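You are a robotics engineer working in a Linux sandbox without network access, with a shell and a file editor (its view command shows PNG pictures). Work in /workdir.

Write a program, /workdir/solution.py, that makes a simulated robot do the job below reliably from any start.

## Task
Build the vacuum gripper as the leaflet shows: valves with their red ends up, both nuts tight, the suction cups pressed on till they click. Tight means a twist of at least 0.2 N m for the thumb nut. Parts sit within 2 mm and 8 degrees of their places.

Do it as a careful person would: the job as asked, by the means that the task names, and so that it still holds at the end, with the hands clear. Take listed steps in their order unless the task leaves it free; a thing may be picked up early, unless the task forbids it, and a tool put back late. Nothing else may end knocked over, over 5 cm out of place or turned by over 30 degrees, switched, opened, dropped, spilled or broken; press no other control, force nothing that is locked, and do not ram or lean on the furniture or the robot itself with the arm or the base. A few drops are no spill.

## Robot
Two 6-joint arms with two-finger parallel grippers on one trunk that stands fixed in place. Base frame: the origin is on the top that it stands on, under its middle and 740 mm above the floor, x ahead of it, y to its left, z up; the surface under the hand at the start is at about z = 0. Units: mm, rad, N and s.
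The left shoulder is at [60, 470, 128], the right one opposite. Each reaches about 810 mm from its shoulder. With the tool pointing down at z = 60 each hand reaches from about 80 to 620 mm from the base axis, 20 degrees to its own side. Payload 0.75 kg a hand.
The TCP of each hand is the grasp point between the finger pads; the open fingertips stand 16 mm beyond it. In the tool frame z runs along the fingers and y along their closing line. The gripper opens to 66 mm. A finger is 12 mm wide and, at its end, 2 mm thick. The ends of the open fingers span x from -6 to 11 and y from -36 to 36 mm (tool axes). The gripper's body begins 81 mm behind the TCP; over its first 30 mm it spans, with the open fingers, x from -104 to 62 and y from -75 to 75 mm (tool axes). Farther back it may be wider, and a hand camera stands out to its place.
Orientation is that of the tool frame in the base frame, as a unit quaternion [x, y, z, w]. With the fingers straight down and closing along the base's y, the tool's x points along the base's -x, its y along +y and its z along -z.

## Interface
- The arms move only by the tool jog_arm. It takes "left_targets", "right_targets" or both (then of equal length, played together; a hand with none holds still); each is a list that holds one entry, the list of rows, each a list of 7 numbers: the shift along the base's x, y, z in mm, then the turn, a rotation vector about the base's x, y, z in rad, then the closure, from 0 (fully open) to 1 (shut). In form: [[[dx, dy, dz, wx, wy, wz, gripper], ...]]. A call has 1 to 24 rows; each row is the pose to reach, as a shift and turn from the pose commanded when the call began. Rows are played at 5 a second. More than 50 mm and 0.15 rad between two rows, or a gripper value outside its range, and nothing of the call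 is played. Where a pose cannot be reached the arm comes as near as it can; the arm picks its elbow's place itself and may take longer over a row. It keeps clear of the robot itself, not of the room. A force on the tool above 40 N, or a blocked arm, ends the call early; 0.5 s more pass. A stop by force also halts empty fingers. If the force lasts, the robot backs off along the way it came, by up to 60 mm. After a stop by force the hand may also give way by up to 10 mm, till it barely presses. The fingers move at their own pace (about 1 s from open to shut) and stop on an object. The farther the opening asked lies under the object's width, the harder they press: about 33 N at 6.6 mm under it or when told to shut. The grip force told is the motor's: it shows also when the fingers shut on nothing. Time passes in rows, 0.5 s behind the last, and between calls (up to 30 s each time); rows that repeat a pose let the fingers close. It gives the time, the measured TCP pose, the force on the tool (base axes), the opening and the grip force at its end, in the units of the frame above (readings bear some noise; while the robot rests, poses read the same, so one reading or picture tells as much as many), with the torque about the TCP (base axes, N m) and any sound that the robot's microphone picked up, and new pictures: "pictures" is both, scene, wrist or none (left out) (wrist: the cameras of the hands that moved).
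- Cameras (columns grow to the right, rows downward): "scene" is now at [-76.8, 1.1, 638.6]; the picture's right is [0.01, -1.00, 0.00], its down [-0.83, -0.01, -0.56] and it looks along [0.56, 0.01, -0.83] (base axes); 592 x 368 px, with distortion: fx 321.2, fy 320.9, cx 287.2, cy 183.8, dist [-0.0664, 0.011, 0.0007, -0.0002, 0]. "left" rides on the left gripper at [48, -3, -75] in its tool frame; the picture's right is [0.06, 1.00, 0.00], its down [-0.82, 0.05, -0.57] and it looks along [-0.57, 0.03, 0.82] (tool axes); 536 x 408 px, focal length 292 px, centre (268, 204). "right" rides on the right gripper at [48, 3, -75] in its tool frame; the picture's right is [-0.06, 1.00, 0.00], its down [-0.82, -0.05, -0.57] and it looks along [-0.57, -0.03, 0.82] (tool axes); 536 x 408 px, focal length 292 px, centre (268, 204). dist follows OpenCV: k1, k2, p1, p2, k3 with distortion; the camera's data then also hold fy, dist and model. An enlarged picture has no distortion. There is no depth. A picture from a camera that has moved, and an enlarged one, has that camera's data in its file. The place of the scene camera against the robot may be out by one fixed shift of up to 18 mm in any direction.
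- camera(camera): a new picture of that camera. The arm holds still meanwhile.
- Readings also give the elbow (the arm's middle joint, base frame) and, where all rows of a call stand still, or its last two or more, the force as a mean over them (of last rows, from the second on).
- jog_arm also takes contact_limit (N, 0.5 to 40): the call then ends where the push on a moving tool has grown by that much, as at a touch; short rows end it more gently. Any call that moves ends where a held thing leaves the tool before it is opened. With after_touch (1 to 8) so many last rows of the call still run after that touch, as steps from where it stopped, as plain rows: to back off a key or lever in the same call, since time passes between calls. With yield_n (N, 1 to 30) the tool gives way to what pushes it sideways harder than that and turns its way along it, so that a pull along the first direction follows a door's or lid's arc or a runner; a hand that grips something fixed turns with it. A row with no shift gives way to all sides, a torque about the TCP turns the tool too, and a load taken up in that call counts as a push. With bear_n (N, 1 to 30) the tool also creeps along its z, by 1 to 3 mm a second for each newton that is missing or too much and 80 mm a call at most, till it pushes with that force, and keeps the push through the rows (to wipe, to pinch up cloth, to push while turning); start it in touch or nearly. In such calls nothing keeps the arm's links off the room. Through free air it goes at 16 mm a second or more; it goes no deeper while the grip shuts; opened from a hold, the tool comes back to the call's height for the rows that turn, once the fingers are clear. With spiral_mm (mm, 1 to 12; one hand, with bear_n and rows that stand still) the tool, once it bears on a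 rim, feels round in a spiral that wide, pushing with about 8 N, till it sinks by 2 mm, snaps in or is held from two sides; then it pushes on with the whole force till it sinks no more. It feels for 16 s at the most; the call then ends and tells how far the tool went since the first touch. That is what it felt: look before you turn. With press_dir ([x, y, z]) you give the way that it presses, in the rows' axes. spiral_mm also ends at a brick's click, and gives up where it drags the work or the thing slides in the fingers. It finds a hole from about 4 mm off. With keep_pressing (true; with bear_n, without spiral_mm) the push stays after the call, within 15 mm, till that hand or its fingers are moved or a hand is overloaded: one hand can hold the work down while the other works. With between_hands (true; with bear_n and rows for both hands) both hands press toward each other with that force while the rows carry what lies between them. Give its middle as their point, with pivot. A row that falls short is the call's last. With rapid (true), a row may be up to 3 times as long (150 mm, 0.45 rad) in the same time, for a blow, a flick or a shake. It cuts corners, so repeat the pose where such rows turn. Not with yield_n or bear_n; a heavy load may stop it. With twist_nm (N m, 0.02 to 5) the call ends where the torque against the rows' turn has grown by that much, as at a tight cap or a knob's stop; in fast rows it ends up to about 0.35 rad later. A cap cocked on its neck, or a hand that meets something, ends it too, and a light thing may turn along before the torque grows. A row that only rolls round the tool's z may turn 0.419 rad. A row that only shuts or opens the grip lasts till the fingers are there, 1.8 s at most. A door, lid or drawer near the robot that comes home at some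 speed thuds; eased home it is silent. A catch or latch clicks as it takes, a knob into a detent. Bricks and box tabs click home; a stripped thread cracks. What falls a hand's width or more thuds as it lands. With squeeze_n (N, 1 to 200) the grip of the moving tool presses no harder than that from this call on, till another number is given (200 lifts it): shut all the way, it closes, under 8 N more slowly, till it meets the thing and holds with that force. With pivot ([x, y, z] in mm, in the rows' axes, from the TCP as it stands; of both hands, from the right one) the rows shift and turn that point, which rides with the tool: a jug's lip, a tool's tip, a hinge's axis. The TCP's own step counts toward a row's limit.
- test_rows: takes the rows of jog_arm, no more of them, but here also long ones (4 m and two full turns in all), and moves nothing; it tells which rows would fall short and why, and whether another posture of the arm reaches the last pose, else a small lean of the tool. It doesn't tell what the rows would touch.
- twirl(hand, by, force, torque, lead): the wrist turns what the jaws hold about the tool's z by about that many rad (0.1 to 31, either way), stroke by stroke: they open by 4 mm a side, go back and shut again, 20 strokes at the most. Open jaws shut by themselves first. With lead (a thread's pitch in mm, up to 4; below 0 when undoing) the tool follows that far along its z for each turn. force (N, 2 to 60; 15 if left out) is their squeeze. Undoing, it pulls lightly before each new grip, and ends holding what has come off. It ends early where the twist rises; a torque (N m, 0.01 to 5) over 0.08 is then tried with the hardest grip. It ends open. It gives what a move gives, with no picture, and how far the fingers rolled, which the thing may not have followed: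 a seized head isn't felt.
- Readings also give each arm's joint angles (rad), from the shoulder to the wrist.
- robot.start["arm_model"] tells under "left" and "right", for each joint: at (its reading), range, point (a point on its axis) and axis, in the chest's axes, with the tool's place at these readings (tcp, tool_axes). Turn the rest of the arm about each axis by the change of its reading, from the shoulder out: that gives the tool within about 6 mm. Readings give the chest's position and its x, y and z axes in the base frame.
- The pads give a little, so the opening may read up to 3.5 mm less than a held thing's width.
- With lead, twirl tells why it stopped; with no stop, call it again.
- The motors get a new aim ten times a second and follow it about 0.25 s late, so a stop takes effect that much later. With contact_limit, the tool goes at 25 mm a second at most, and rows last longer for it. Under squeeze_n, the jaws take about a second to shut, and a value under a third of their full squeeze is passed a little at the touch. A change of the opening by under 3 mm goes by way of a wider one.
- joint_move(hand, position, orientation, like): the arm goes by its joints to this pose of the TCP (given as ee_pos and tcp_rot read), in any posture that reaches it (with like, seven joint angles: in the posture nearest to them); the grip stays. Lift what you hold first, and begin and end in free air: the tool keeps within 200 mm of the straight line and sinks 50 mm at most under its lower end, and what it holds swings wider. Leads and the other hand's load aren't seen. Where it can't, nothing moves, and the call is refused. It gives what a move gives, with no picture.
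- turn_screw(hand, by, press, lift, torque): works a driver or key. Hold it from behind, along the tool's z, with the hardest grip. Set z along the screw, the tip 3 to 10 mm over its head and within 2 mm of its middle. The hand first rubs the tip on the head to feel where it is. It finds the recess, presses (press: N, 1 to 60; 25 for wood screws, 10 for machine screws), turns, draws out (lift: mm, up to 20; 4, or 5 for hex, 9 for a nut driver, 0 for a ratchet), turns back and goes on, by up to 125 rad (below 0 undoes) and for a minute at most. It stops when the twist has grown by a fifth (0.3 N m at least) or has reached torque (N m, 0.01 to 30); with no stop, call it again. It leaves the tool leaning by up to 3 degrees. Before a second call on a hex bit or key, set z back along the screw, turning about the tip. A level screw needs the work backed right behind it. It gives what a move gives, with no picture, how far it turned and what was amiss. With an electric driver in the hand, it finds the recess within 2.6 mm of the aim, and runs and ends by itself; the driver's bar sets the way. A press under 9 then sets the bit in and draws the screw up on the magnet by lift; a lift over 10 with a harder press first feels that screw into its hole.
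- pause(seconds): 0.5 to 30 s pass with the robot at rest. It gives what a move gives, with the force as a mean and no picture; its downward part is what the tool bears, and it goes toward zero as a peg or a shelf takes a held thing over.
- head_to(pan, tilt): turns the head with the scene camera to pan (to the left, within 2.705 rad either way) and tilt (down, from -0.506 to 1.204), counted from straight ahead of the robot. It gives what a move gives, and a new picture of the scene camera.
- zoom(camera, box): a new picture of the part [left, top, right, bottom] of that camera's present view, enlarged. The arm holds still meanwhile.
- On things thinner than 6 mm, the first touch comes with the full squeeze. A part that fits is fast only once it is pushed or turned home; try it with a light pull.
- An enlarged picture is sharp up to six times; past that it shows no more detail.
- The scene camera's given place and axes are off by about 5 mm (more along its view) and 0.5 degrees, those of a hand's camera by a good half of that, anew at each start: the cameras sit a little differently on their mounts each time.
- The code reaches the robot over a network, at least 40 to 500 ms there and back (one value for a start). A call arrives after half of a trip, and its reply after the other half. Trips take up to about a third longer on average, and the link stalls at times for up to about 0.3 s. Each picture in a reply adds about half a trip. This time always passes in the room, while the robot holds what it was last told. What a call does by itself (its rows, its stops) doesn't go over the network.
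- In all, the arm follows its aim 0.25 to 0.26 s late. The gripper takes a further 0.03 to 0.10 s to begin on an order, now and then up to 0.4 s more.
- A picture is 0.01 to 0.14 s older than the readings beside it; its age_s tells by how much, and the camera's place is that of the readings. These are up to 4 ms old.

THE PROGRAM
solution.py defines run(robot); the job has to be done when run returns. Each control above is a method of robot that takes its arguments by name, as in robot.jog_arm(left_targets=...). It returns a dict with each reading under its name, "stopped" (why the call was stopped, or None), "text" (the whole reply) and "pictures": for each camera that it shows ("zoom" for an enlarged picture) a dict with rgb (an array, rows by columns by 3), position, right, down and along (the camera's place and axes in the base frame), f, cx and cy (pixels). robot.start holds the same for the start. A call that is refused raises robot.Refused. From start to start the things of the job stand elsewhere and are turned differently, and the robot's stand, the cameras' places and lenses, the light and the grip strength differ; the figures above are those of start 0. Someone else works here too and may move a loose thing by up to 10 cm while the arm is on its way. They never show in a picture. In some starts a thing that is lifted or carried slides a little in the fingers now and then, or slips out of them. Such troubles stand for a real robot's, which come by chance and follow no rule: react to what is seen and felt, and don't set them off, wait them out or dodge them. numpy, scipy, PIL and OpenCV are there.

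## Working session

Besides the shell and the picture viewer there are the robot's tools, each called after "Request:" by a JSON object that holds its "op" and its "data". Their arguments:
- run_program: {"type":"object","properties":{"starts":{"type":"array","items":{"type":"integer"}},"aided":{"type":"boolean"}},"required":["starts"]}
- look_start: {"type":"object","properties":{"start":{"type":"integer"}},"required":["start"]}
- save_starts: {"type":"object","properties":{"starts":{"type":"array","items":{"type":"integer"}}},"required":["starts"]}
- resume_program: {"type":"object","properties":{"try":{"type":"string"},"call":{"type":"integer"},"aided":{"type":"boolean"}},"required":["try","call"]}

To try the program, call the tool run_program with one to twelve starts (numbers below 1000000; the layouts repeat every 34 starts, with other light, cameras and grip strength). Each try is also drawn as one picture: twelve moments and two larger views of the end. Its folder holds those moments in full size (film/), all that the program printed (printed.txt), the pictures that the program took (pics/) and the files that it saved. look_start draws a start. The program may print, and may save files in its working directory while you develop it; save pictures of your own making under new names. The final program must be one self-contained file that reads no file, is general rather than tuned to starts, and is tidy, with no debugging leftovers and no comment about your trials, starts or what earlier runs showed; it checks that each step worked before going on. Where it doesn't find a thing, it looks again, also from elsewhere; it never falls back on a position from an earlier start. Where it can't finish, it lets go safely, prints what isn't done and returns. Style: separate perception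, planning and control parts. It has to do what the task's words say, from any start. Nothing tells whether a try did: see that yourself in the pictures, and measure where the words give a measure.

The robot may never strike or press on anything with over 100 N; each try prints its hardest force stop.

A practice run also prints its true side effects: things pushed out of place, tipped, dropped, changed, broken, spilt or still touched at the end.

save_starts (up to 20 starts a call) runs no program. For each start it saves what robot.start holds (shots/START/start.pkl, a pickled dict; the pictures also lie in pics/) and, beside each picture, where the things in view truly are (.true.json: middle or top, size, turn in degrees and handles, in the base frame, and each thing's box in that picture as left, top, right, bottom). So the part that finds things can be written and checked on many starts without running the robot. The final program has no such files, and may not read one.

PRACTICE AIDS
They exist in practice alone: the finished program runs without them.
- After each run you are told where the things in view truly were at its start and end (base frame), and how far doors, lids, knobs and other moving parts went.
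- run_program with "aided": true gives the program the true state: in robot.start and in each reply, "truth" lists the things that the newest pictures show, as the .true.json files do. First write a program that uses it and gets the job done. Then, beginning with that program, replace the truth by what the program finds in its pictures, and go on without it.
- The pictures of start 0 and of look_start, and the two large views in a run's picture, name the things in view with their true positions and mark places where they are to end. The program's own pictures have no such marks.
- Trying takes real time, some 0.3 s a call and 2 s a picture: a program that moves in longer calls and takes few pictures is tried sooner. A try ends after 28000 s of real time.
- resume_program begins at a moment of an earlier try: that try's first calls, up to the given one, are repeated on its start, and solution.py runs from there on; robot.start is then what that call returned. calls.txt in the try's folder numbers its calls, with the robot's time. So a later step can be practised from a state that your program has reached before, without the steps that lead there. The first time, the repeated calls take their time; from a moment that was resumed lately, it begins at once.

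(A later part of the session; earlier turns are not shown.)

```bash
cd /workdir && cat src/b3_layout.py src/c1_vision.py
```

```text
@dataclass(eq=False)
class Part:
    """A part, where it was last seen and how surely."""
    kind: Kind
    pose: np.ndarray
    score: float = 1.0
    seen_closely: bool = False

    @property
    def middle(self):
        return carry(self.pose, (0, 0, self.kind.height / 2))

    @property
    def foot(self):
        """The height of its lowest point."""
        return carry(self.pose, self.kind.shape.corners)[:, 2].min()

    @property
    def rest(self):
        lean = lean_of(self.pose)
        return "upright" if lean < 0.7 else "lying" if lean < 2.3 else "upside down"

    @property
    def is_level(self):
        return abs(self.pose[2, 2]) > 0.99

    @property
    def is_astray(self):
        """Whether it does anything but stand on the bench, or a large one on its stand."""
        return lean_of(self.pose) > 0.15 or self.pose[2, 3] > (5 if self.kind in SMALL_KINDS else 22)

    def is_near(self, other):
        return self.kind is other.kind and length((self.middle - other.middle)[:2]) < 12


COLLISION = 100.0   # the cost of touching something


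class Obstacles:
    """The bodies that a hand has to keep off."""
    ENOUGH = 20.0

    def __init__(self, shapes, parts):
        self.bodies = [(solid, np.eye(4)) for shape in shapes for solid in shape.solids]
        self.bodies += [(solid, inverse(part.pose)) for part in parts
                        for solid in part.kind.shape.solids]
        self.middles = [(solid.middle - to_body[:3, 3]) @ to_body[:3, :3]
                        for solid, to_body in self.bodies]

    def gaps(self, points):
        """How far the points stay from the bench and from each body that is near."""
        gaps = [points[:, 2].min() + 0.5]
        low, high = points.min(axis=0), points.max(axis=0)
        for (solid, to_body), middle in zip(self.bodies, self.middles):
            reach = solid.radius + self.ENOUGH
            if (middle > low - reach).all() and (middle < high + reach).all():
                near = points[np.square(points - middle).sum(axis=1) < reach ** 2]
                if len(near):
                    gaps.append(solid.distance(carry(to_body, near)).min())
        return np.minimum(gaps, self.ENOUGH)

    def crowding(self, points):
        gaps = self.gaps(points)
        return float(0.03 * (self.ENOUGH - gaps).sum() + 0.6 * np.maximum(6 - gaps, 0).sum()
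                     + COLLISION * (gaps.min() < 0.3))

    def distances(self, points):
        return np.min([solid.distance(carry(to_body, points)) for solid, to_body in self.bodies],
                      axis=0)


class Relief:
    """The height of what stands on each square millimetre of the bench. Of bodies that overlap,
    the last counts."""
    CORNER, SIZE = np.array([-200, -800]), np.array([1100, 1600])

    def __init__(self, bodies):
        self.heights = np.zeros(self.SIZE[::-1], np.float32)
        for corners in bodies:
            outline = cv2.convexHull(np.round(corners[:, :2] - self.CORNER).astype(np.int32))
            cv2.fillConvexPoly(self.heights, outline, float(corners[:, 2].max()))

    def supports(self, points):
        """How far each set of points would have to rise to rest on top."""
        index = np.round(points[..., :2] - self.CORNER).astype(int).clip(0, self.SIZE - 1)
        return (self.heights[index[..., 1], index[..., 0]] - points[..., 2]).max(axis=-1)


class Layout:
    """What is known to be where."""

    def __init__(self, trunk):
        self.trunk = trunk
        self.furniture, self.stands, self.loose = [], [], []
        self.assembly = None    # the housing's pose
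        self.filled = []        # the seats that hold their parts

    @property
    def built(self):
        if self.assembly is None:
            return []
        return [Part(HOUSING, self.assembly)] + [Part(seat.kind, self.assembly @ seat.pose)
                                                 for seat in self.filled]

    @property
    def large_parts(self):
        return [part for part in self.loose + self.built if part.kind not in SMALL_KINDS]

    @property
    def top(self):
        """The uppermost of housing, gasket and plate in the assembly, as a seat."""
        layers = [seat for seat in self.filled if seat.kind not in SMALL_KINDS]
        return layers[-1] if layers else Seat(HOUSING, np.eye(4), 0.0)

    @property
    def exposed(self):
        """The small parts that show on top of the assembly."""
        seats = itertools.takewhile(lambda seat: seat.kind in SMALL_KINDS, reversed(self.filled))
        return [Part(seat.kind, self.assembly @ seat.pose) for seat in seats]

    def open_seats(self, kind=None):
        return [seat for seat in SEATS if seat not in self.filled and kind in (None, seat.kind)]

    def obstacles(self, but=None):
        stands = self.stands if but is None or but.kind in SMALL_KINDS else []
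        return Obstacles([self.trunk] + self.furniture + stands,
                         [part for part in self.loose + self.built
                          if but is None or not part.is_near(but)])

    def bodies(self):
        """The corners of the convex bodies that a small part can rest on or hide behind."""
        return [solid.corners for stand in self.stands for solid in stand.solids] + [
            carry(part.pose, solid.corners) for part in self.large_parts + self.exposed
            for solid in part.kind.shape.solids]

    def relief(self):
        pockets = [carry(self.assembly @ seat.pose, seat.kind.shape.corners * (1.2, 1.2, 0))
                   for seat in self.open_seats() if seat.pose[2, 3] < FLOOR_LEVEL]
        return Relief(sorted(self.bodies(), key=lambda corners: corners[:, 2].max()) + pockets)


# ======================================================================================
# Perception
# ======================================================================================

BENCH_TONE = np.array([-0.18, 0.12])

# Tests on the logarithms of red over green, blue over green, and brightness over the bench's.
COLOURS = {
    "red": lambda r, b, v: (r > 0.45) & (b > -0.5),
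    "reddish": lambda r, b, v: (r > 0.3) & (b > -0.5),
    "olive": lambda r, b, v: (r > -0.15) & (r < 0.16) & (b < -0.15) & (b > -1.1) & (v < -0.2),
    "orange": lambda r, b, v: (r > 0.36) & (r < 0.8) & (b < 0.2 - r),
    "yellow": lambda r, b, v: (r < 0.4) & (b < -0.65),
    "brass": lambda r, b, v: (r < 0.38) & (b < -0.5) & (b > -0.98),
    "green": lambda r, b, v: (r < -0.35) & (b < -0.12),
    "blue": lambda r, b, v: (r < -0.3) & (b > 0.33),
    "wood": lambda r, b, v: (r > 0.12) & (r < 0.4) & (b < -0.2) & (b > -0.65),
    "pale": lambda r, b, v: (r - b > -0.17) & (r - b < 0.25) & (v > -0.6),
    "white": lambda r, b, v: (r - b > -0.17) & (r - b < 0.25) & (v > 0.03),
    "black": lambda r, b, v: (v < -0.8) & (r - b > -0.26) & (r - b < 0.3) & (abs(r) < 0.3),
    "dark": lambda r, b, v: v < -0.7,
    "bench": lambda r, b, v: (abs(r + 0.19) < 0.11) & (abs(b - 0.13) < 0.1) & (v > -0.6),
}


def tones_of(rgb):
    """Logarithms of red over green, of blue over green and of the green itself."""
    red, green, blue = cv2.split(np.log(rgb + 4))
    return red - green, blue - green, green


class Picture:
    """An undistorted picture with its camera's pose as the robot reads it.
    `tone` is the bench's colour in this camera; without it, the picture has to show mostly bench.
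    """

    def __init__(self, data, tone=None):
        self.rgb = np.asarray(data["rgb"], np.uint8)
        self.f = float(data["f"])
        self.centre = np.array([data["cx"], data["cy"]], float)
        self.size = np.array(self.rgb.shape[1::-1])
        axes = np.array([data["right"], data["down"], data["along"]], float).T
        self.read_pose = pose_of(data["position"], Rotation.from_matrix(axes).as_matrix())
        self.pose = self.read_pose
        self.covered = np.zeros(self.rgb.shape[:2], np.uint8)
        self.smooth = cv2.GaussianBlur(self.rgb.astype(np.float32), (0, 0), 0.9)
        self.tone = self._commonest_tone() if tone is None else tone
        self.shades = self._shades()

    def _commonest_tone(self):
        r, b, green = tones_of(self.smooth[::3, ::3])
        tones = np.dstack([r, b])[(green > np.log(75)) & (b > r) & (r > -0.35) & (b < 0.3)]
        counts, rs, bs = np.histogram2d(*tones.T, np.arange(-0.4, 0.4, 0.02))
        row, column = cv2.minMaxLoc(cv2.GaussianBlur(counts, (0, 0), 1.0))[3][::-1]
        near = abs(tones - (rs[row] + 0.01, bs[column] + 0.01)).max(axis=1) < 0.05
        return np.median(tones[near], axis=0)

    def _shades(self):
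        """What the colour tests take, with the camera's cast and exposure taken out."""
        r, b, green = tones_of(self.smooth)
        bench = (np.hypot(r - self.tone[0], b - self.tone[1]) < 0.05) & (green > np.log(75))
        level = np.median(green[bench]) if bench.mean() > 0.08 else np.log(145)
        r, b = (tone + float(cast) for tone, cast in zip((r, b), BENCH_TONE - self.tone))
        return r, b, np.maximum(np.maximum(r, b), 0) + green - float(level + BENCH_TONE[1])

    def colour(self, names):
        """Where the picture has one of the colours, which are set apart by commas."""
        return np.any([COLOURS[name](*self.shades) for name in names.split(", ")],
                      axis=0).astype(np.uint8)

    def view_of(self, pose):
        return inverse(self.pose) @ pose

    def cover(self, shape, pose, margin=2):
        """Leaves out of all later searches what the shape hides."""
        self.covered = self.covered | self.mask_of(shape, self.view_of(pose), margin)

    def project(self, local):
        return self.centre + self.f * local[..., :2] / np.maximum(local[..., 2:], 1.0)

    def pixel(self, points):
        return self.project(carry(inverse(self.pose), points))

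    def on_level(self, pixels, z):
        """Where the rays through the pixels meet the height z."""
        flat = (np.asarray(pixels, float) - self.centre) / self.f
        rays = np.concatenate([flat, np.ones_like(flat[..., :1])], axis=-1) @ self.pose[:3, :3].T
        return self.pose[:3, 3] + rays * (z - self.pose[2, 3]) / np.minimum(rays[..., 2:], -0.05)

    def mask_of(self, shape, view, margin=0):
        """The pixels that a shape with the pose `view` in the camera's frame takes up."""
        mask = np.zeros_like(self.covered)
        for solid in shape.solids:
            corners = ahead_of(carry(view, solid.corners), 10.0)
            if not len(corners):
                continue
            hull = cv2.convexHull(self.project(corners).astype(np.int32))
            cv2.fillConvexPoly(mask, hull, 1)
            if margin:
                cv2.polylines(mask, [hull], True, 1, 2 * int(margin))
        return mask

    def shows(self, pixels, border=3):
        inside = ((pixels > border) & (pixels < self.size - border)).all(axis=-1)
        index = pixels.astype(int).clip(0, self.size - 1)
        return inside & (self.covered[index[..., 1], index[..., 0]] == 0)

    def sample(self, image, pixels):
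        at = (pixels - 0.5).astype(np.float32)
        return cv2.remap(image, at[..., 0], at[..., 1], cv2.INTER_LINEAR,
                         borderMode=cv2.BORDER_REPLICATE)

    def contrast(self, tint):
        """The picture as one weighted sum of its colours, or whole if no tint is given."""
        return self.smooth if tint is None else self.smooth @ np.float32(tint)


@dataclass
class Fit:
    """A shape's pose in a camera's frame, and how well the picture bears it out."""
    view: np.ndarray
    matched: int
    visible: int
    information: np.ndarray

    @property
    def share(self):
        return self.matched / max(self.visible, 1)

    @property
    def merit(self):
        return self.matched * self.share


def projected_contour(picture, shape, view):
    points, tangents = shape.contour(view)
    pixels = picture.project(carry(view, points))
    direction = unit(picture.project(carry(view, points + 0.1 * tangents)) - pixels)
    return points, pixels, np.c_[direction[:, 1], -direction[:, 0]]


def nearest_edges(picture, image, pixels, normals, reach):
    """Offset along each normal to the clearest edge within reach, and its strength.
    In a one-channel image only edges that fall along the normal count."""
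    steps = np.arange(-reach - 1, reach + 1.01, 0.5)
    line = pixels[:, None] + steps[:, None] * normals[:, None]
    aside = 1.5 * np.c_[-normals[:, 1], normals[:, 0]][:, None]
    profile = sum(picture.sample(image, line + k * aside) for k in (-1, 0, 1)) / 3
    slope = profile[:, :-2] - profile[:, 2:]
    if slope.ndim == 3:
        slope = 100 * np.linalg.norm(slope, axis=2) / (np.median(profile.mean(2), 1)[:, None] + 20)
    steps = steps[1:-1]
    peak = (slope[:, 1:-1] >= slope[:, :-2]) & (slope[:, 1:-1] >= slope[:, 2:])
    favour = np.exp(-0.8 * (steps[1:-1] / reach) ** 2)
    best = np.where(peak, slope[:, 1:-1] * favour, -1).argmax(axis=1)
    rows = np.arange(len(best))
    before, at, after = (slope[rows, best + k] for k in range(3))
    fine = np.clip(0.5 * (before - after) / np.minimum(before - 2 * at + after, -1e-6), -1, 1)
    return steps[best + 1] + 0.5 * fine, np.where(peak[rows, best], at, 0)


def fit_shape(picture, shape, view, spread, reach, tint=None, grain=0.4, frame=None):
    """Moves a shape from the pose `view` until its contour lies on the picture's edges, which
    may be `reach` pixels away. `spread` says how far it may shift along, and turn about, the
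    axes of `frame` or else its own."""
    image, prior = picture.contrast(tint), view
    own = np.eye(4) if frame is None else inverse(picture.view_of(frame)) @ view
    stiffness = motion_map(own) / np.array(spread)[:, None]
    stiffness = stiffness.T @ stiffness
    fit = Fit(view, 0, 0, stiffness)
    for span in np.geomspace(reach, 2.0, 8):
        points, pixels, normals = projected_contour(picture, shape, view)
        shown = picture.shows(pixels)
        if shown.sum() < 8:
            return Fit(view, 0, int(shown.sum()), stiffness)
        points, pixels, normals = points[shown], pixels[shown], normals[shown]
        offsets, strength = nearest_edges(picture, image, pixels, normals, span)
        usable = (strength > 2.0) & picture.shows(pixels + offsets[:, None] * normals)
        local = carry(view, points)
        pull = np.c_[normals, -(normals * local[:, :2]).sum(1) / local[:, 2]] / local[:, 2:]
        pull = picture.f * pull @ view[:3, :3]
        jacobian = np.c_[pull, np.cross(points, pull)]
        away = difference(inverse(prior) @ view, np.eye(4))
        scale = max(span / 4, grain)
        step = np.zeros(6)
        for width in (3 * scale, 2 * scale, scale, scale):
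            weight = usable / (1 + ((offsets - jacobian @ step) / width) ** 2) / (3 * scale) ** 2
            information = jacobian.T @ (jacobian * weight[:, None]) + stiffness
            step = np.linalg.solve(information, jacobian.T @ (weight * offsets) - stiffness @ away)
        view = view @ pose_of(step[:3], step[3:])
        matched = usable & (abs(offsets - jacobian @ step) < 2 * grain)
        fit = Fit(view, int(matched.sum()), len(points), information)
    return fit
```

```bash
cd /workdir && cat src/c2_finding.py
```

```text
def stitched(tiles):
    """One picture from enlarged pictures that share a camera."""
    f = np.mean([tile.f for tile in tiles])
    low = np.min([-tile.centre / tile.f for tile in tiles], axis=0) * f
    high = np.max([(tile.size - tile.centre) / tile.f for tile in tiles], axis=0) * f
    size = tuple(int(n) for n in high - low)
    total, weight = np.zeros((size[1], size[0], 3), np.float32), np.zeros(size[::-1], np.float32)
    for tile in tiles:
        scale = f / tile.f
        warp = np.c_[scale * np.eye(2), -low - 0.5 - scale * (tile.centre - 0.5)]
        inner = cv2.distanceTransform(np.pad(np.ones(tile.size[::-1] - 2, np.uint8), 1),
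                                      cv2.DIST_C, 3) ** 2
        share = cv2.warpAffine(inner, warp, size)
        total += cv2.warpAffine(tile.rgb, warp, size, flags=cv2.INTER_CUBIC) * share[..., None]
        weight += share
    axes = tiles[0].read_pose
    picture = Picture(dict(rgb=total / np.maximum(weight, 1e-6)[..., None], f=f, cx=-low[0],
                           cy=-low[1], position=axes[:3, 3], right=axes[:3, 0], down=axes[:3, 1],
                           along=axes[:3, 2]), tiles[0].tone)
    picture.covered[weight < 1] = 1
    return picture


def edge_maps(image, shown):
    """For eight directions, how clearly an edge runs across each near each pixel."""
    gradients = [cv2.Sobel(np.log(image + 10), cv2.CV_32F, *order) / 8 for order in ((1, 0), (0, 1))]
    maps = []
    for angle in np.arange(8) * np.pi / 8:
        c, s = float(np.cos(angle)), float(np.sin(angle))
        across = np.linalg.norm(gradients[0] * c + gradients[1] * s, axis=2)
        along = np.linalg.norm(gradients[1] * c - gradients[0] * s, axis=2)
        edges = np.clip((across - along) / 0.05, 0, 1) * shown
        edges = cv2.GaussianBlur(cv2.dilate(edges, np.ones((2, 2))), (0, 0), 1.0)
        maps.append(edges - cv2.blur(edges, (15, 15)))
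    return maps


def search_large(picture, kind, poses, extent, cell):
    """Slides each of the poses, which share a place, over a view from above by up to `extent`
    along x and y. Gives the poses at which edges and colour agree best with the kind."""
    level = carry(poses[0], (0, 0, min(kind.height, 10) if kind is not HOUSING else 23))[2]
    middle, slide, rim = poses[0][:2, 3], (np.array(extent) / cell).astype(int), int(150 / cell)
    x, y = (middle[i] + cell * np.arange(-slide[i] - rim, slide[i] + rim + 1) for i in (0, 1))
    pixels = picture.pixel(np.dstack([*np.meshgrid(x, y), np.full((len(y), len(x)), level)]))
    shown = cv2.erode(picture.shows(pixels).astype(np.float32), np.ones((3, 3)))
    blur = 0.4 * cell * picture.f / length(picture.pose[:3, 3] - poses[0][:3, 3])
    maps = edge_maps(picture.sample(cv2.GaussianBlur(picture.smooth, (0, 0), blur), pixels), shown)
    spots = np.array([(*port, 12) for port in PORTS] if kind is PLATE else
                     [(x, y, 3) for x in (-100, 0, 100) for y in (-50, 50)])
    if kind.colour:
        colour = shown * picture.sample(picture.colour(kind.colour).astype(np.float32), pixels)
        maps.append(10 * (cv2.blur(colour, (5, 5)) - (kind is PLATE) * cv2.blur(colour, (17, 17))))

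    def flat(points):
        return (picture.on_level(picture.pixel(points), level)[:, :2] - middle) / cell + rim

    found = []
    for pose in poses:
        points, tangents = (column[::3] for column in kind.shape.contour(picture.view_of(pose)))
        places = flat(carry(pose, points))
        run = flat(carry(pose, points + tangents)) - places
        channels = np.round(np.arctan2(run[:, 0], -run[:, 1]) / (np.pi / 8)) % 8
        marks = np.c_[channels, places]
        if kind.colour:
            marks = np.r_[marks, np.c_[np.full(len(spots), 8), flat(carry(pose, spots))]]
        score = np.zeros(2 * slide[::-1] + 1, np.float32)
        for channel, column, row in np.round(marks).astype(int).clip(0, 2 * rim):
            score += maps[channel][row:row + score.shape[0], column:column + score.shape[1]]
        _, best, _, place = cv2.minMaxLoc(score)
        found.append((best, shifted(pose, (*(cell * (place - slide)), 0))))
    return [pose for _, pose in sorted(found, key=lambda entry: -entry[0])]


LOOSE = np.array([10, 10, 10, 0.08, 0.08, 0.08])


def find_large(picture, kind, poses, extent, cell=2.5, spread=LOOSE):
    """The best fit of the housing, gasket or plate among the results of a search."""
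    reach = 4.5 * picture.f / length(picture.pose[:3, 3] - poses[0][:3, 3])
    fits = [fit_shape(picture, kind.shape, picture.view_of(pose), spread, max(reach, 4))
            for pose in search_large(picture, kind, poses, extent, cell)[:4]]
    best = max(fits, key=lambda fit: fit.matched)
    for factor in (2, 1, 3):
        if best.share < 0.88:
            again = fit_shape(picture, kind.shape, best.view, spread, max(factor * reach, 4))
            best = max(best, again, key=lambda fit: fit.matched)
    return best


def find_anywhere(picture, kind, level):
    """Looks for the housing, gasket or plate all over the bench, then again where it may be."""
    if kind is not GASKET:
        picture = copy.copy(picture)
        picture.covered = picture.covered | cv2.morphologyEx(
            picture.colour(GASKET.colour), cv2.MORPH_OPEN, np.ones((9, 9)))
    turn = 2 * np.pi if kind is HOUSING else np.pi
    poses = [upright(280, 0, level, yaw) for yaw in np.arange(0, turn, 0.06)]
    tried, fits = [], []
    for rough in search_large(picture, kind, poses, (280, 520), 3.5):
        if len(tried) < 3 and not any(map(is_sure, fits)) and all(
                length((rough - other)[:2, 3]) > 40 for other in tried):
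            tried.append(rough)
            fits.append(find_near(picture, kind, rough, 15, flips=(0, np.pi)) if kind is HOUSING
                        else find_leaning(picture, kind, rough, 15))
    return max(fits, key=lambda fit: (is_sure(fit), fit.merit))


def find_near(picture, kind, pose, extent, flips=(0,), spread=LOOSE):
    poses = [pose @ upright(0, 0, 0, flip + yaw)
             for flip in flips for yaw in np.linspace(-0.09, 0.09, 7)]
    return find_large(picture, kind, poses, (extent, extent), spread=spread)


def find_leaning(picture, kind, pose, extent):
    """Looks near a pose for the gasket or the plate, which may lean on something."""
    best = find_near(picture, kind, pose, extent)
    toward_camera = picture.pose[:3, 3] - pose[:3, 3]
    for lean, bearing in itertools.product((0.1, 0.25, 0.45), np.arange(4) * np.pi / 2):
        if best.share < 0.88:
            leaning = pose @ pose_of(turn=lean * about_z(bearing)[:, 1])
            sunk = max(-carry(leaning, kind.shape.corners)[:, 2].min(), 0)
            leaning = shifted(leaning, sunk * toward_camera / toward_camera[2])
            best = max(best, find_near(picture, kind, leaning, extent), key=lambda fit: fit.merit)
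    return best


def is_sure(fit, least=60):
    return fit.matched >= least and fit.share > 0.7


CLEAR = 0.8     # the score of a small part that leaves no doubt


def stencil(outlines, middle, half):
    """A square picture around a pixel with the outlines filled in."""
    inside = np.zeros((2 * half + 1, 2 * half + 1), np.uint8)
    for outline in outlines:
        hull = cv2.convexHull((16 * (0.97 * (outline - middle) + half)).astype(np.int32))
        cv2.fillConvexPoly(inside, hull, 1, shift=4)
    return inside


def window(image, middle, half, border=0):
    """The square of the image around a pixel, filled with `border` beyond the image."""
    move = np.float32([[1, 0, half - int(middle[0])], [0, 1, half - int(middle[1])]])
    return cv2.warpAffine(image, move, (2 * half + 1,) * 2, flags=cv2.INTER_NEAREST,
                          borderValue=border)


def leaning_poses(kind, lean):
    """The ways in which a part with this lean touches the level z = 0, with its middle over the
    origin."""
    if 0 < lean < np.pi:
        spins, yaws = (0, np.pi / 2)[:len(kind.widths)], np.arange(20) * np.pi / 10
    else:
        spins, yaws = [0], [0] if kind.is_round else np.arange(12) * np.pi / 12
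    for spin, yaw in itertools.product(spins, yaws):
        turn = about_z(yaw) @ about_y(lean) @ about_z(spin)
        x, y, _ = turn[:, 2] * kind.height / 2
        yield pose_of((-x, -y, -(kind.shape.corners @ turn[2]).min()), turn)


def fit_part(picture, kind, pose, spread, reach=6.0, frame=None, among=()):
    """Fits a part near a pose, maybe among convex bodies that hide some of it.
    Gives its pose and the fit."""
    shape = kind.shape.among(carry(inverse(pose), corners) for corners in among)
    fit = fit_shape(picture, shape, picture.view_of(pose), spread, reach, kind.tint, kind.grain,
                    frame)
    return picture.pose @ fit.view, fit


def disc(radius):
    return cv2.getStructuringElement(cv2.MORPH_ELLIPSE, (2 * int(radius + 0.5) + 1,) * 2)


class Search:
    """Looks for a kind of small part in a picture. Without a relief, it rests on the bench."""
    SLANTS = (0.35, 0.7, 1.0, 1.9, 2.25, 2.7)   # of a part that leans on something

    def __init__(self, picture, kind, relief=None):
        self.picture, self.kind, self.relief = copy.copy(picture), kind, relief
        mask = picture.colour(kind.colour)
        self.marker = picture.colour(kind.marker.colour) if kind.marker else None
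        if kind is EJECTOR:
            self.marker &= 1 - mask
            mask |= self.marker & cv2.morphologyEx(mask, cv2.MORPH_CLOSE, np.ones((31, 31)))
        elif kind is NUT:
            mask |= cv2.dilate(self.marker, disc(1)) & cv2.dilate(mask, np.ones((31, 31)))
        mask = cv2.morphologyEx(mask, cv2.MORPH_CLOSE, np.ones((3, 3)))
        self.mask = cv2.morphologyEx(mask, cv2.MORPH_OPEN, np.ones((3, 3)))

    def all_parts(self):
        """The parts that show, each as its silhouette gives it."""
        picture, kind, found = self.picture, self.kind, []
        _, _, blobs, centres = cv2.connectedComponentsWithStats(self.mask & (1 - picture.covered))
        for (_, _, width, height, area), pixel in zip(blobs[1:], centres[1:] + 0.5):
            spot = picture.on_level(pixel, 0)
            expected = (kind.widths[0] * picture.f / length(spot - picture.pose[:3, 3])) ** 2
            if not 0.3 * expected < area < 10 * expected or not -60 < spot[0] < 750:
                continue
            for _ in range(1 + int(area / expected / 0.9)):
                part = self._resting(pixel, max(width, height) // 2)
                if part.score < 0.4:
                    break
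                found.append(part)
                picture.cover(kind.shape, part.pose, 1)
        return found

    def _resting(self, pixel, slide):
        best = Part(self.kind, np.eye(4), -1.0)
        for lean, doubt in zip(self.kind.rests, (0, 0.08, 0.06)):
            if best.score < 0.9:
                part = self._silhouettes(lean, pixel, slide)[0]
                part.score -= doubt
                best = max(best, part, key=lambda part: part.score)
        return best

    def _silhouettes(self, lean, pixel, slide):
        """The parts with a given lean that best explain the colours near a pixel."""
        parts = [self._match(rest, pixel, slide, level) for rest in leaning_poses(self.kind, lean)
                 for level in self._levels(rest, pixel)]
        parts = sorted(parts, key=lambda part: -part.score)[:6]
        for part in parts:
            part.score -= self._marker_fault(part)
        return sorted(parts, key=lambda part: -part.score)

    def _levels(self, rest, pixel):
        """The levels at which a part, seen at a pixel, would lie on something."""
        if self.relief is None:
            return [0.0]
        middle, levels = Part(self.kind, rest).middle, np.arange(58.0)
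        points = (carry(rest, self.kind.shape.skin) - middle) * (0.8, 0.8, 1)
        centres = self.picture.on_level(pixel, levels[:, None] + middle[2])
        rise = self.relief.supports(points + centres[:, None])
        return np.unique(np.round(levels + rise)[abs(rise) < abs(rise).min() + 0.8])

    def _match(self, rest, pixel, slide, level):
        """Slides a pose about a pixel to where its silhouette best fills the mask."""
        picture, middle = self.picture, Part(self.kind, rest).middle
        pose = shifted(rest, picture.on_level(pixel, level + middle[2]) - middle)
        outlines = [picture.pixel(carry(pose, solid.corners)) for solid in self.kind.shape.solids]
        half = int(min(1.3 * max(abs(outline - pixel).max() for outline in outlines), 300)) + 3
        inside = stencil(outlines, pixel, half)
        around = cv2.dilate(inside, np.ones((half // 5 * 2 + 3,) * 2)) - inside
        seen = 1 - window(picture.covered, pixel, half + slide, 1).astype(np.float32)
        filled = window(self.mask, pixel, half + slide) * seen
        within, beside, visible = (
            cv2.matchTemplate(image, template.astype(np.float32), cv2.TM_CCORR)
            for image, template in ((filled, inside), (filled, around), (seen, inside)))
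        score = within / np.maximum(visible, 0.75 * inside.sum()) - 0.6 * beside / around.sum()
        _, value, _, place = cv2.minMaxLoc(score)
        pixel = np.floor(pixel) + 0.5 + place - slide
        level = min(self._levels(rest, pixel), key=lambda other: abs(other - level))
        return Part(self.kind, shifted(rest, picture.on_level(pixel, level + middle[2]) - middle),
                    value)

    def _marker_fault(self, part):
        """How badly the marker's colour is missing where it should show, or shows elsewhere."""
        picture, kind, view = self.picture, self.kind, self.picture.view_of(part.pose)
        if kind.marker is None:
            return 0.0
        whole, expected, body = (picture.mask_of(shape, view)
                                 for shape in (kind.shape, kind.marker.shape, kind.marker.body))
        if kind.marker.is_behind(inverse(view)[:3, 3]):
            expected &= 1 - body
        if kind is NUT and part.rest == "upright":      # its collar is in the shade
            whole = body
        x, y, width, height = cv2.boundingRect(whole)
        area = np.s_[max(y - 1, 0):y + height + 1, max(x - 1, 0):x + width + 1]
        near = disc(1.5 * picture.f / max(view[2, 3], 40))
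        inner = cv2.erode(whole[area], near) & (1 - picture.covered[area])
        seen, expected = self.marker[area], expected[area]
        agreed = (seen & cv2.dilate(expected, near)) + (expected & cv2.dilate(seen, near))
        slack = 0.03 * inner.sum() + 1
        return 0.3 * float(1 - ((agreed * inner).sum() + slack)
                           / (((seen + expected) * inner).sum() + slack))

    def _filling(self, part):
        """How well a part's silhouette is filled with its colours, and nothing around it."""
        picture, view = self.picture, self.picture.view_of(part.pose)
        inside, seen = picture.mask_of(self.kind.shape, view), 1 - picture.covered
        scale = picture.f / max(view[2, 3], 40)
        around = cv2.dilate(inside, disc(4 * scale)) - cv2.dilate(inside, disc(0.7 * scale))
        within, beside = ((self.mask & region & seen).sum() / ((region & seen).sum() + 1)
                          for region in (inside, around))
        return float(within - beside)

    def _judged(self, pose, fit):
        """The part, scored by its edges and its colours; these count less where they are dim."""
        part = Part(self.kind, pose, seen_closely=True)
        edges = fit.matched / max(fit.visible, 0.4 * len(self.kind.shape.contour(fit.view)[0]), 1)
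        part.score = (0.6 * edges + 0.4 * max(self._filling(part), edges - 0.3)
                      - 0.7 * self._marker_fault(part))
        part.fit, part.terms = fit, (edges, self._filling(part), self._marker_fault(part))  # dev
        return part

    def refined(self, part, bodies, loosely=False):
        """A part placed exactly by its edges, and judged by these and by its colours."""
        rise, give = (2.5 if part.foot > 5 else 1.2), (0.03 if part.is_astray else 0.005)
        spin = 0.01 if self.kind.is_round and part.is_level else 0.2
        spread = (4, 4, 4, 0.2, 0.2, 0.2) if loosely else (3, 3, rise, give, give, spin)
        bodies = [corners for corners in bodies
                  if length(part.middle.clip(corners.min(0), corners.max(0)) - part.middle) < 30]
        return self._judged(*fit_part(self.picture, self.kind, part.pose, spread, 7,
                                      pose_of(part.middle), bodies))

    def examine(self, sighting, bodies):
        """The pose that best explains a sighting: a resting one or, failing that, any."""
        pixel = self.picture.pixel(sighting.middle)
        slide = int(8 * self.picture.f / length(sighting.middle - self.picture.pose[:3, 3]))
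        found = [self.refined(part, bodies) for lean in self.kind.rests
                 for part in self._silhouettes(lean, pixel, slide)[:3]]
        best = max(found, key=lambda part: part.score)
        if best.score < CLEAR:
            guesses = [part for lean in self.SLANTS
                       for part in self._silhouettes(lean, pixel, slide)[:2]]
            for guess in sorted(guesses, key=lambda part: -part.score)[:8] + [best]:
                part = self.refined(self.refined(guess, bodies, True), bodies, True)
                part.score -= 0.08
                best = max(best, part, key=lambda part: part.score)
        return best

    def in_hand(self, tool, held):
        """A part's pose in the tool's frame, near `held` or slid from there between the fingers.
        None if the picture doesn't bear out any. An end alone looks like a part seen end-on, so
        such a slide doesn't count."""
        kind, top = self.kind, carry(held, (0, 0, self.kind.height))
        spread = (2, 0.4, 2.5, 0.08 if kind.has_thin_rim else 0.004, 0.08, 0.004)
        sways = (0, -0.2, 0.2) if kind.has_thin_rim else (0,)
        found, to_beat = None, 0.4
        for swing, down, sway in itertools.product((0, -0.2, 0.2, -0.45, 0.45), (0, -5, 5), sways):
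            slid = pose_of((0, 0, down)) @ turn_about(top, (sway, swing, 0)) @ held
            pose, fit = fit_part(self.picture, kind, tool @ slid, spread, 8,
                                 tool @ pose_of(top + (0, 0, down)))
            score = self._judged(pose, fit).score if kind in SMALL_KINDS else fit.share
            pose = inverse(tool) @ pose
            turn = length(difference(pose, held)[3:])
            end_on = kind in (FILTER, VALVE) and abs(unit(fit.view[:3, 3]) @ fit.view[:3, 2]) > 0.96
            if score - 0.3 * turn > to_beat and fit.matched > 15 and not (end_on and turn > 0.1):
                found, to_beat = pose, score - 0.3 * turn + 0.08
                best = fit  # dev
            to_beat = max(to_beat, 0.55)
            if to_beat > CLEAR:
                break
        trace("   held", kind.name, *(() if found is None else (carry(found, (0, 0, kind.height)) - top, difference(found, held)[3:] * 57, best.matched, best.visible, to_beat)))
        show("held " + kind.name, self.picture, (kind.shape, self.picture.view_of(tool @ (held if found is None else found))))
        return found


def bench_share(picture, spot, radius):
    """How much of a circle on the bench shows the bare bench or a stand."""
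    pixels = picture.pixel(ring(spot[0], spot[1], 0, radius))
    return float(picture.sample(picture.colour("bench, wood"), pixels[None]).mean())


def blobs_of(picture, colour, closing):
    """The convex outlines, in pixels, of the regions of a colour, the largest first."""
    mask = picture.colour(colour) & (1 - picture.covered)
    mask = cv2.morphologyEx(mask, cv2.MORPH_OPEN, np.ones((3, 3)))
    mask = cv2.morphologyEx(mask, cv2.MORPH_CLOSE, np.ones((closing, closing)))
    outlines, _ = cv2.findContours(mask, cv2.RETR_EXTERNAL, cv2.CHAIN_APPROX_SIMPLE)
    outlines = sorted(outlines, key=cv2.contourArea, reverse=True)
    return [cv2.convexHull(outline)[:, 0] + 0.5 for outline in outlines if len(outline) > 3]


def find_prisms(picture, colour, height, least_area):
    """Upright bodies of a colour and height, such as bins and stands."""
    prisms = []
    for outline in blobs_of(picture, colour, 5):
        foot, top = (picture.on_level(outline, z)[:, :2].astype(np.float32) for z in (0, height))
        area, corners = cv2.intersectConvexConvex(foot, top)
        if least_area < area < 60000 and corners[:, 0, 0].min() > -50:
            corners = cv2.approxPolyDP(corners, 2.0, True)[:, 0]
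            prisms.append(Shape(bulk=[[(x, y, z) for x, y in corners for z in (0, height)]]))
    return prisms


def find_stands(picture):
    """The stands; of one that is partly hidden, the piece that shows."""
    stands = []
    for prism in find_prisms(picture, STAND.colour, STAND_HEIGHT, 1500):
        middle, sides, angle = cv2.minAreaRect(prism.corners[:, :2].astype(np.float32))
        pose = upright(*middle, 0, np.radians(angle + 90 * np.argmax(sides)))
        pose, fit = fit_part(picture, STAND, pose, (8, 8, 1, 0.003, 0.003, 0.05), 10)
        trace("   stand", np.array(sides), pose[:3, 3], fit.matched, fit.visible)
        if is_sure(fit, 150):
            prism = Shape(bulk=[carry(pose, solid.corners) for solid in STAND.shape.solids])
        stands.append(prism)
    return stands


LEAFLET_LEAN, LEAFLET_HEIGHT, WALL_GAP, BIN_HEIGHT = 0.26, 300.0, 225.0, 75.0


def find_leaflet(picture):
    """The leaflet that leans at the back of the bench, and the wall behind it."""
    for outline in blobs_of(picture, "white", 9)[:3]:
        foot = picture.on_level(outline, 0)
        if foot[:, 0].min() < 400 or np.ptp(foot[:, 1]) < 250:
            continue
        front = foot[foot[:, 0] < foot[:, 0].min() + 100]
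        ends = front[[np.argmin(front[:, 0] + sign * front[:, 1]) for sign in (1, -1)]]
        across = ends[1] - ends[0]
        frame = upright(*ends.mean(axis=0), np.arctan2(-across[0], across[1]))
        sheet = pose_of(turn=about_y(LEAFLET_LEAN))
        return [Shape(bulk=[carry(frame @ sheet, block(5, 0, 10, length(across), 0, LEAFLET_HEIGHT))]),
                Shape(bulk=[carry(frame, block(WALL_GAP + 25, 0, 50, 1500, 0, 800))])]
    return []


def find_furniture(picture):
    """The leaflet, the wall and the bins."""
    return find_leaflet(picture) + find_prisms(picture, "red", BIN_HEIGHT, 2500)


def is_in_the_way(shape, picture):
    """Whether a piece of furniture may hide parts or be taken for them: a bin, or the leaflet's
    printed side."""
    height = shape.corners[:, 2].max()
    if BIN_HEIGHT < height <= LEAFLET_HEIGHT:
        return picture.pose[0, 3] < shape.corners[:, 0].mean()
    return height <= BIN_HEIGHT


def without(picture, parts, shapes=()):
    """The picture with parts and other shapes left out."""
    picture = copy.copy(picture)
    for part in parts:
        picture.cover(part.kind.shape, part.pose, 3)
    for shape in shapes:
        picture.cover(shape, np.eye(4), 4)
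    return picture


KNOBS = {PLATE: Shape(bulk=[solid.corners for solid in PLATE.shape.outlined]),
         HOUSING: Shape(bulk=[AIR_FITTING])}


def clear_view(picture, kind, layout):
    """The picture without the known things that could be taken for a small part of a kind."""
    others = [part for part in layout.loose if part.kind in SMALL_KINDS and (
        part.kind is not kind and part.score > 0.65)]
    return without(picture, layout.exposed + others, [layout.trunk] + [
        shape for shape in layout.furniture if is_in_the_way(shape, picture)])


def without_knobs(picture, layout):
    picture = copy.copy(picture)
    for part in layout.large_parts:
        if part.kind in KNOBS:
            picture.cover(KNOBS[part.kind], part.pose, 3)
    return picture


def find_parts(picture, kind, layout, raised=False):
    """The loose parts of a kind that the layout doesn't know yet, the clearest first.
    If `raised`, small ones may also rest on the assembly or on something else."""
    if kind not in SMALL_KINDS:
        fit = find_anywhere(picture, kind, STAND_HEIGHT)
        return [Part(kind, picture.pose @ fit.view, fit.share)] if is_sure(fit) else []
    picture, large = clear_view(picture, kind, layout), layout.large_parts
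    room = Obstacles(layout.furniture + [layout.trunk], [])
    found = [part for part in Search(without(picture, large), kind).all_parts()
             if abs(part.middle[1]) < 580 and bench_share(picture, part.middle, 32) > 0.25
             and room.distances(part.middle[None])[0] > 3]
    if raised:
        supports = Obstacles(layout.stands, large)
        found += [part for part in Search(without_knobs(picture, layout), kind,
                                          layout.relief()).all_parts()
                  if supports.distances(part.middle[None])[0] < 30]
    distinct = []
    for part in sorted(found, key=lambda part: -part.score):
        sight = unit(part.middle - picture.pose[:3, 3])
        apart = [length(np.cross(other.middle - part.middle, sight)) for other in distinct]
        if min(apart, default=np.inf) > 11 and not any(map(part.is_near, layout.loose)):
            distinct.append(part)
    return distinct


def find_again(picture, part, layout):
    """A loose part as a hand's camera shows it, at or near its last place; None if it's gone."""
    kind = part.kind
    if kind not in SMALL_KINDS:
        fit = find_leaning(picture, kind, part.pose, 20)
        show("sight " + kind.name, picture, (kind.shape, fit.view))
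        trace("   refined", fit.matched, fit.visible)
        return Part(kind, picture.pose @ fit.view, fit.share, True) if is_sure(fit) else None
    search = Search(clear_view(picture, kind, layout), kind, layout.relief())
    bodies = layout.bodies()
    best = search.refined(part, bodies)
    if best.score < CLEAR:
        sightings = sorted(find_parts(picture, kind, layout, raised=True),
                           key=lambda other: length(other.middle - part.middle))
        for other in sightings[:3]:
            if best.score < 0.55 or length((other.middle - part.middle)[:2]) < 20:
                best = max(best, search.examine(other, bodies), key=lambda part: part.score)
    show("sight " + kind.name, search.picture, (kind.shape, best.fit.view))
    trace("   refined", (best.middle - part.middle), "lean %.0f" % np.degrees(lean_of(best.pose)), best.fit.matched, best.fit.visible, np.array(best.terms), best.score)
    return best if best.score > 0.55 else None


def find_layer(picture, kind, pose):
    """The gasket or the plate near a pose, in the scene camera's picture; None if unclear."""
    found, fit = fit_part(picture, kind, pose, (3, 3, 1.5, 0.01, 0.01, 0.02), 7)
    trace("   layer", difference(found, pose) * [1, 1, 1, 57, 57, 57], fit.matched, fit.visible)
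    show("layer", picture, (kind.shape, fit.view))
    return found if fit.share > 0.6 else None


def shows_seated(picture, seat, layout):
    """Whether the picture shows a part in its seat."""
    if picture is None:
        return False
    kind, pose = seat.kind, layout.assembly @ seat.pose
    found, fit = fit_part(picture, kind, pose, (2, 2, 2, 0.02, 0.02, 0.02), 7,
                          among=layout.bodies() if kind in SMALL_KINDS else ())
    miss = difference(found, pose)
    trace("   in seat", miss * [1, 1, 1, 57, 57, 57], fit.matched, fit.visible)
    show("seated " + kind.name, picture, (kind.shape, fit.view))
    return (fit.share > 0.55 and fit.matched > 15 and length(miss[:2]) < 4 and abs(miss[2]) < 3.5
            and length(miss[3:5]) < (0.1 if kind in SMALL_KINDS else 0.03))
```

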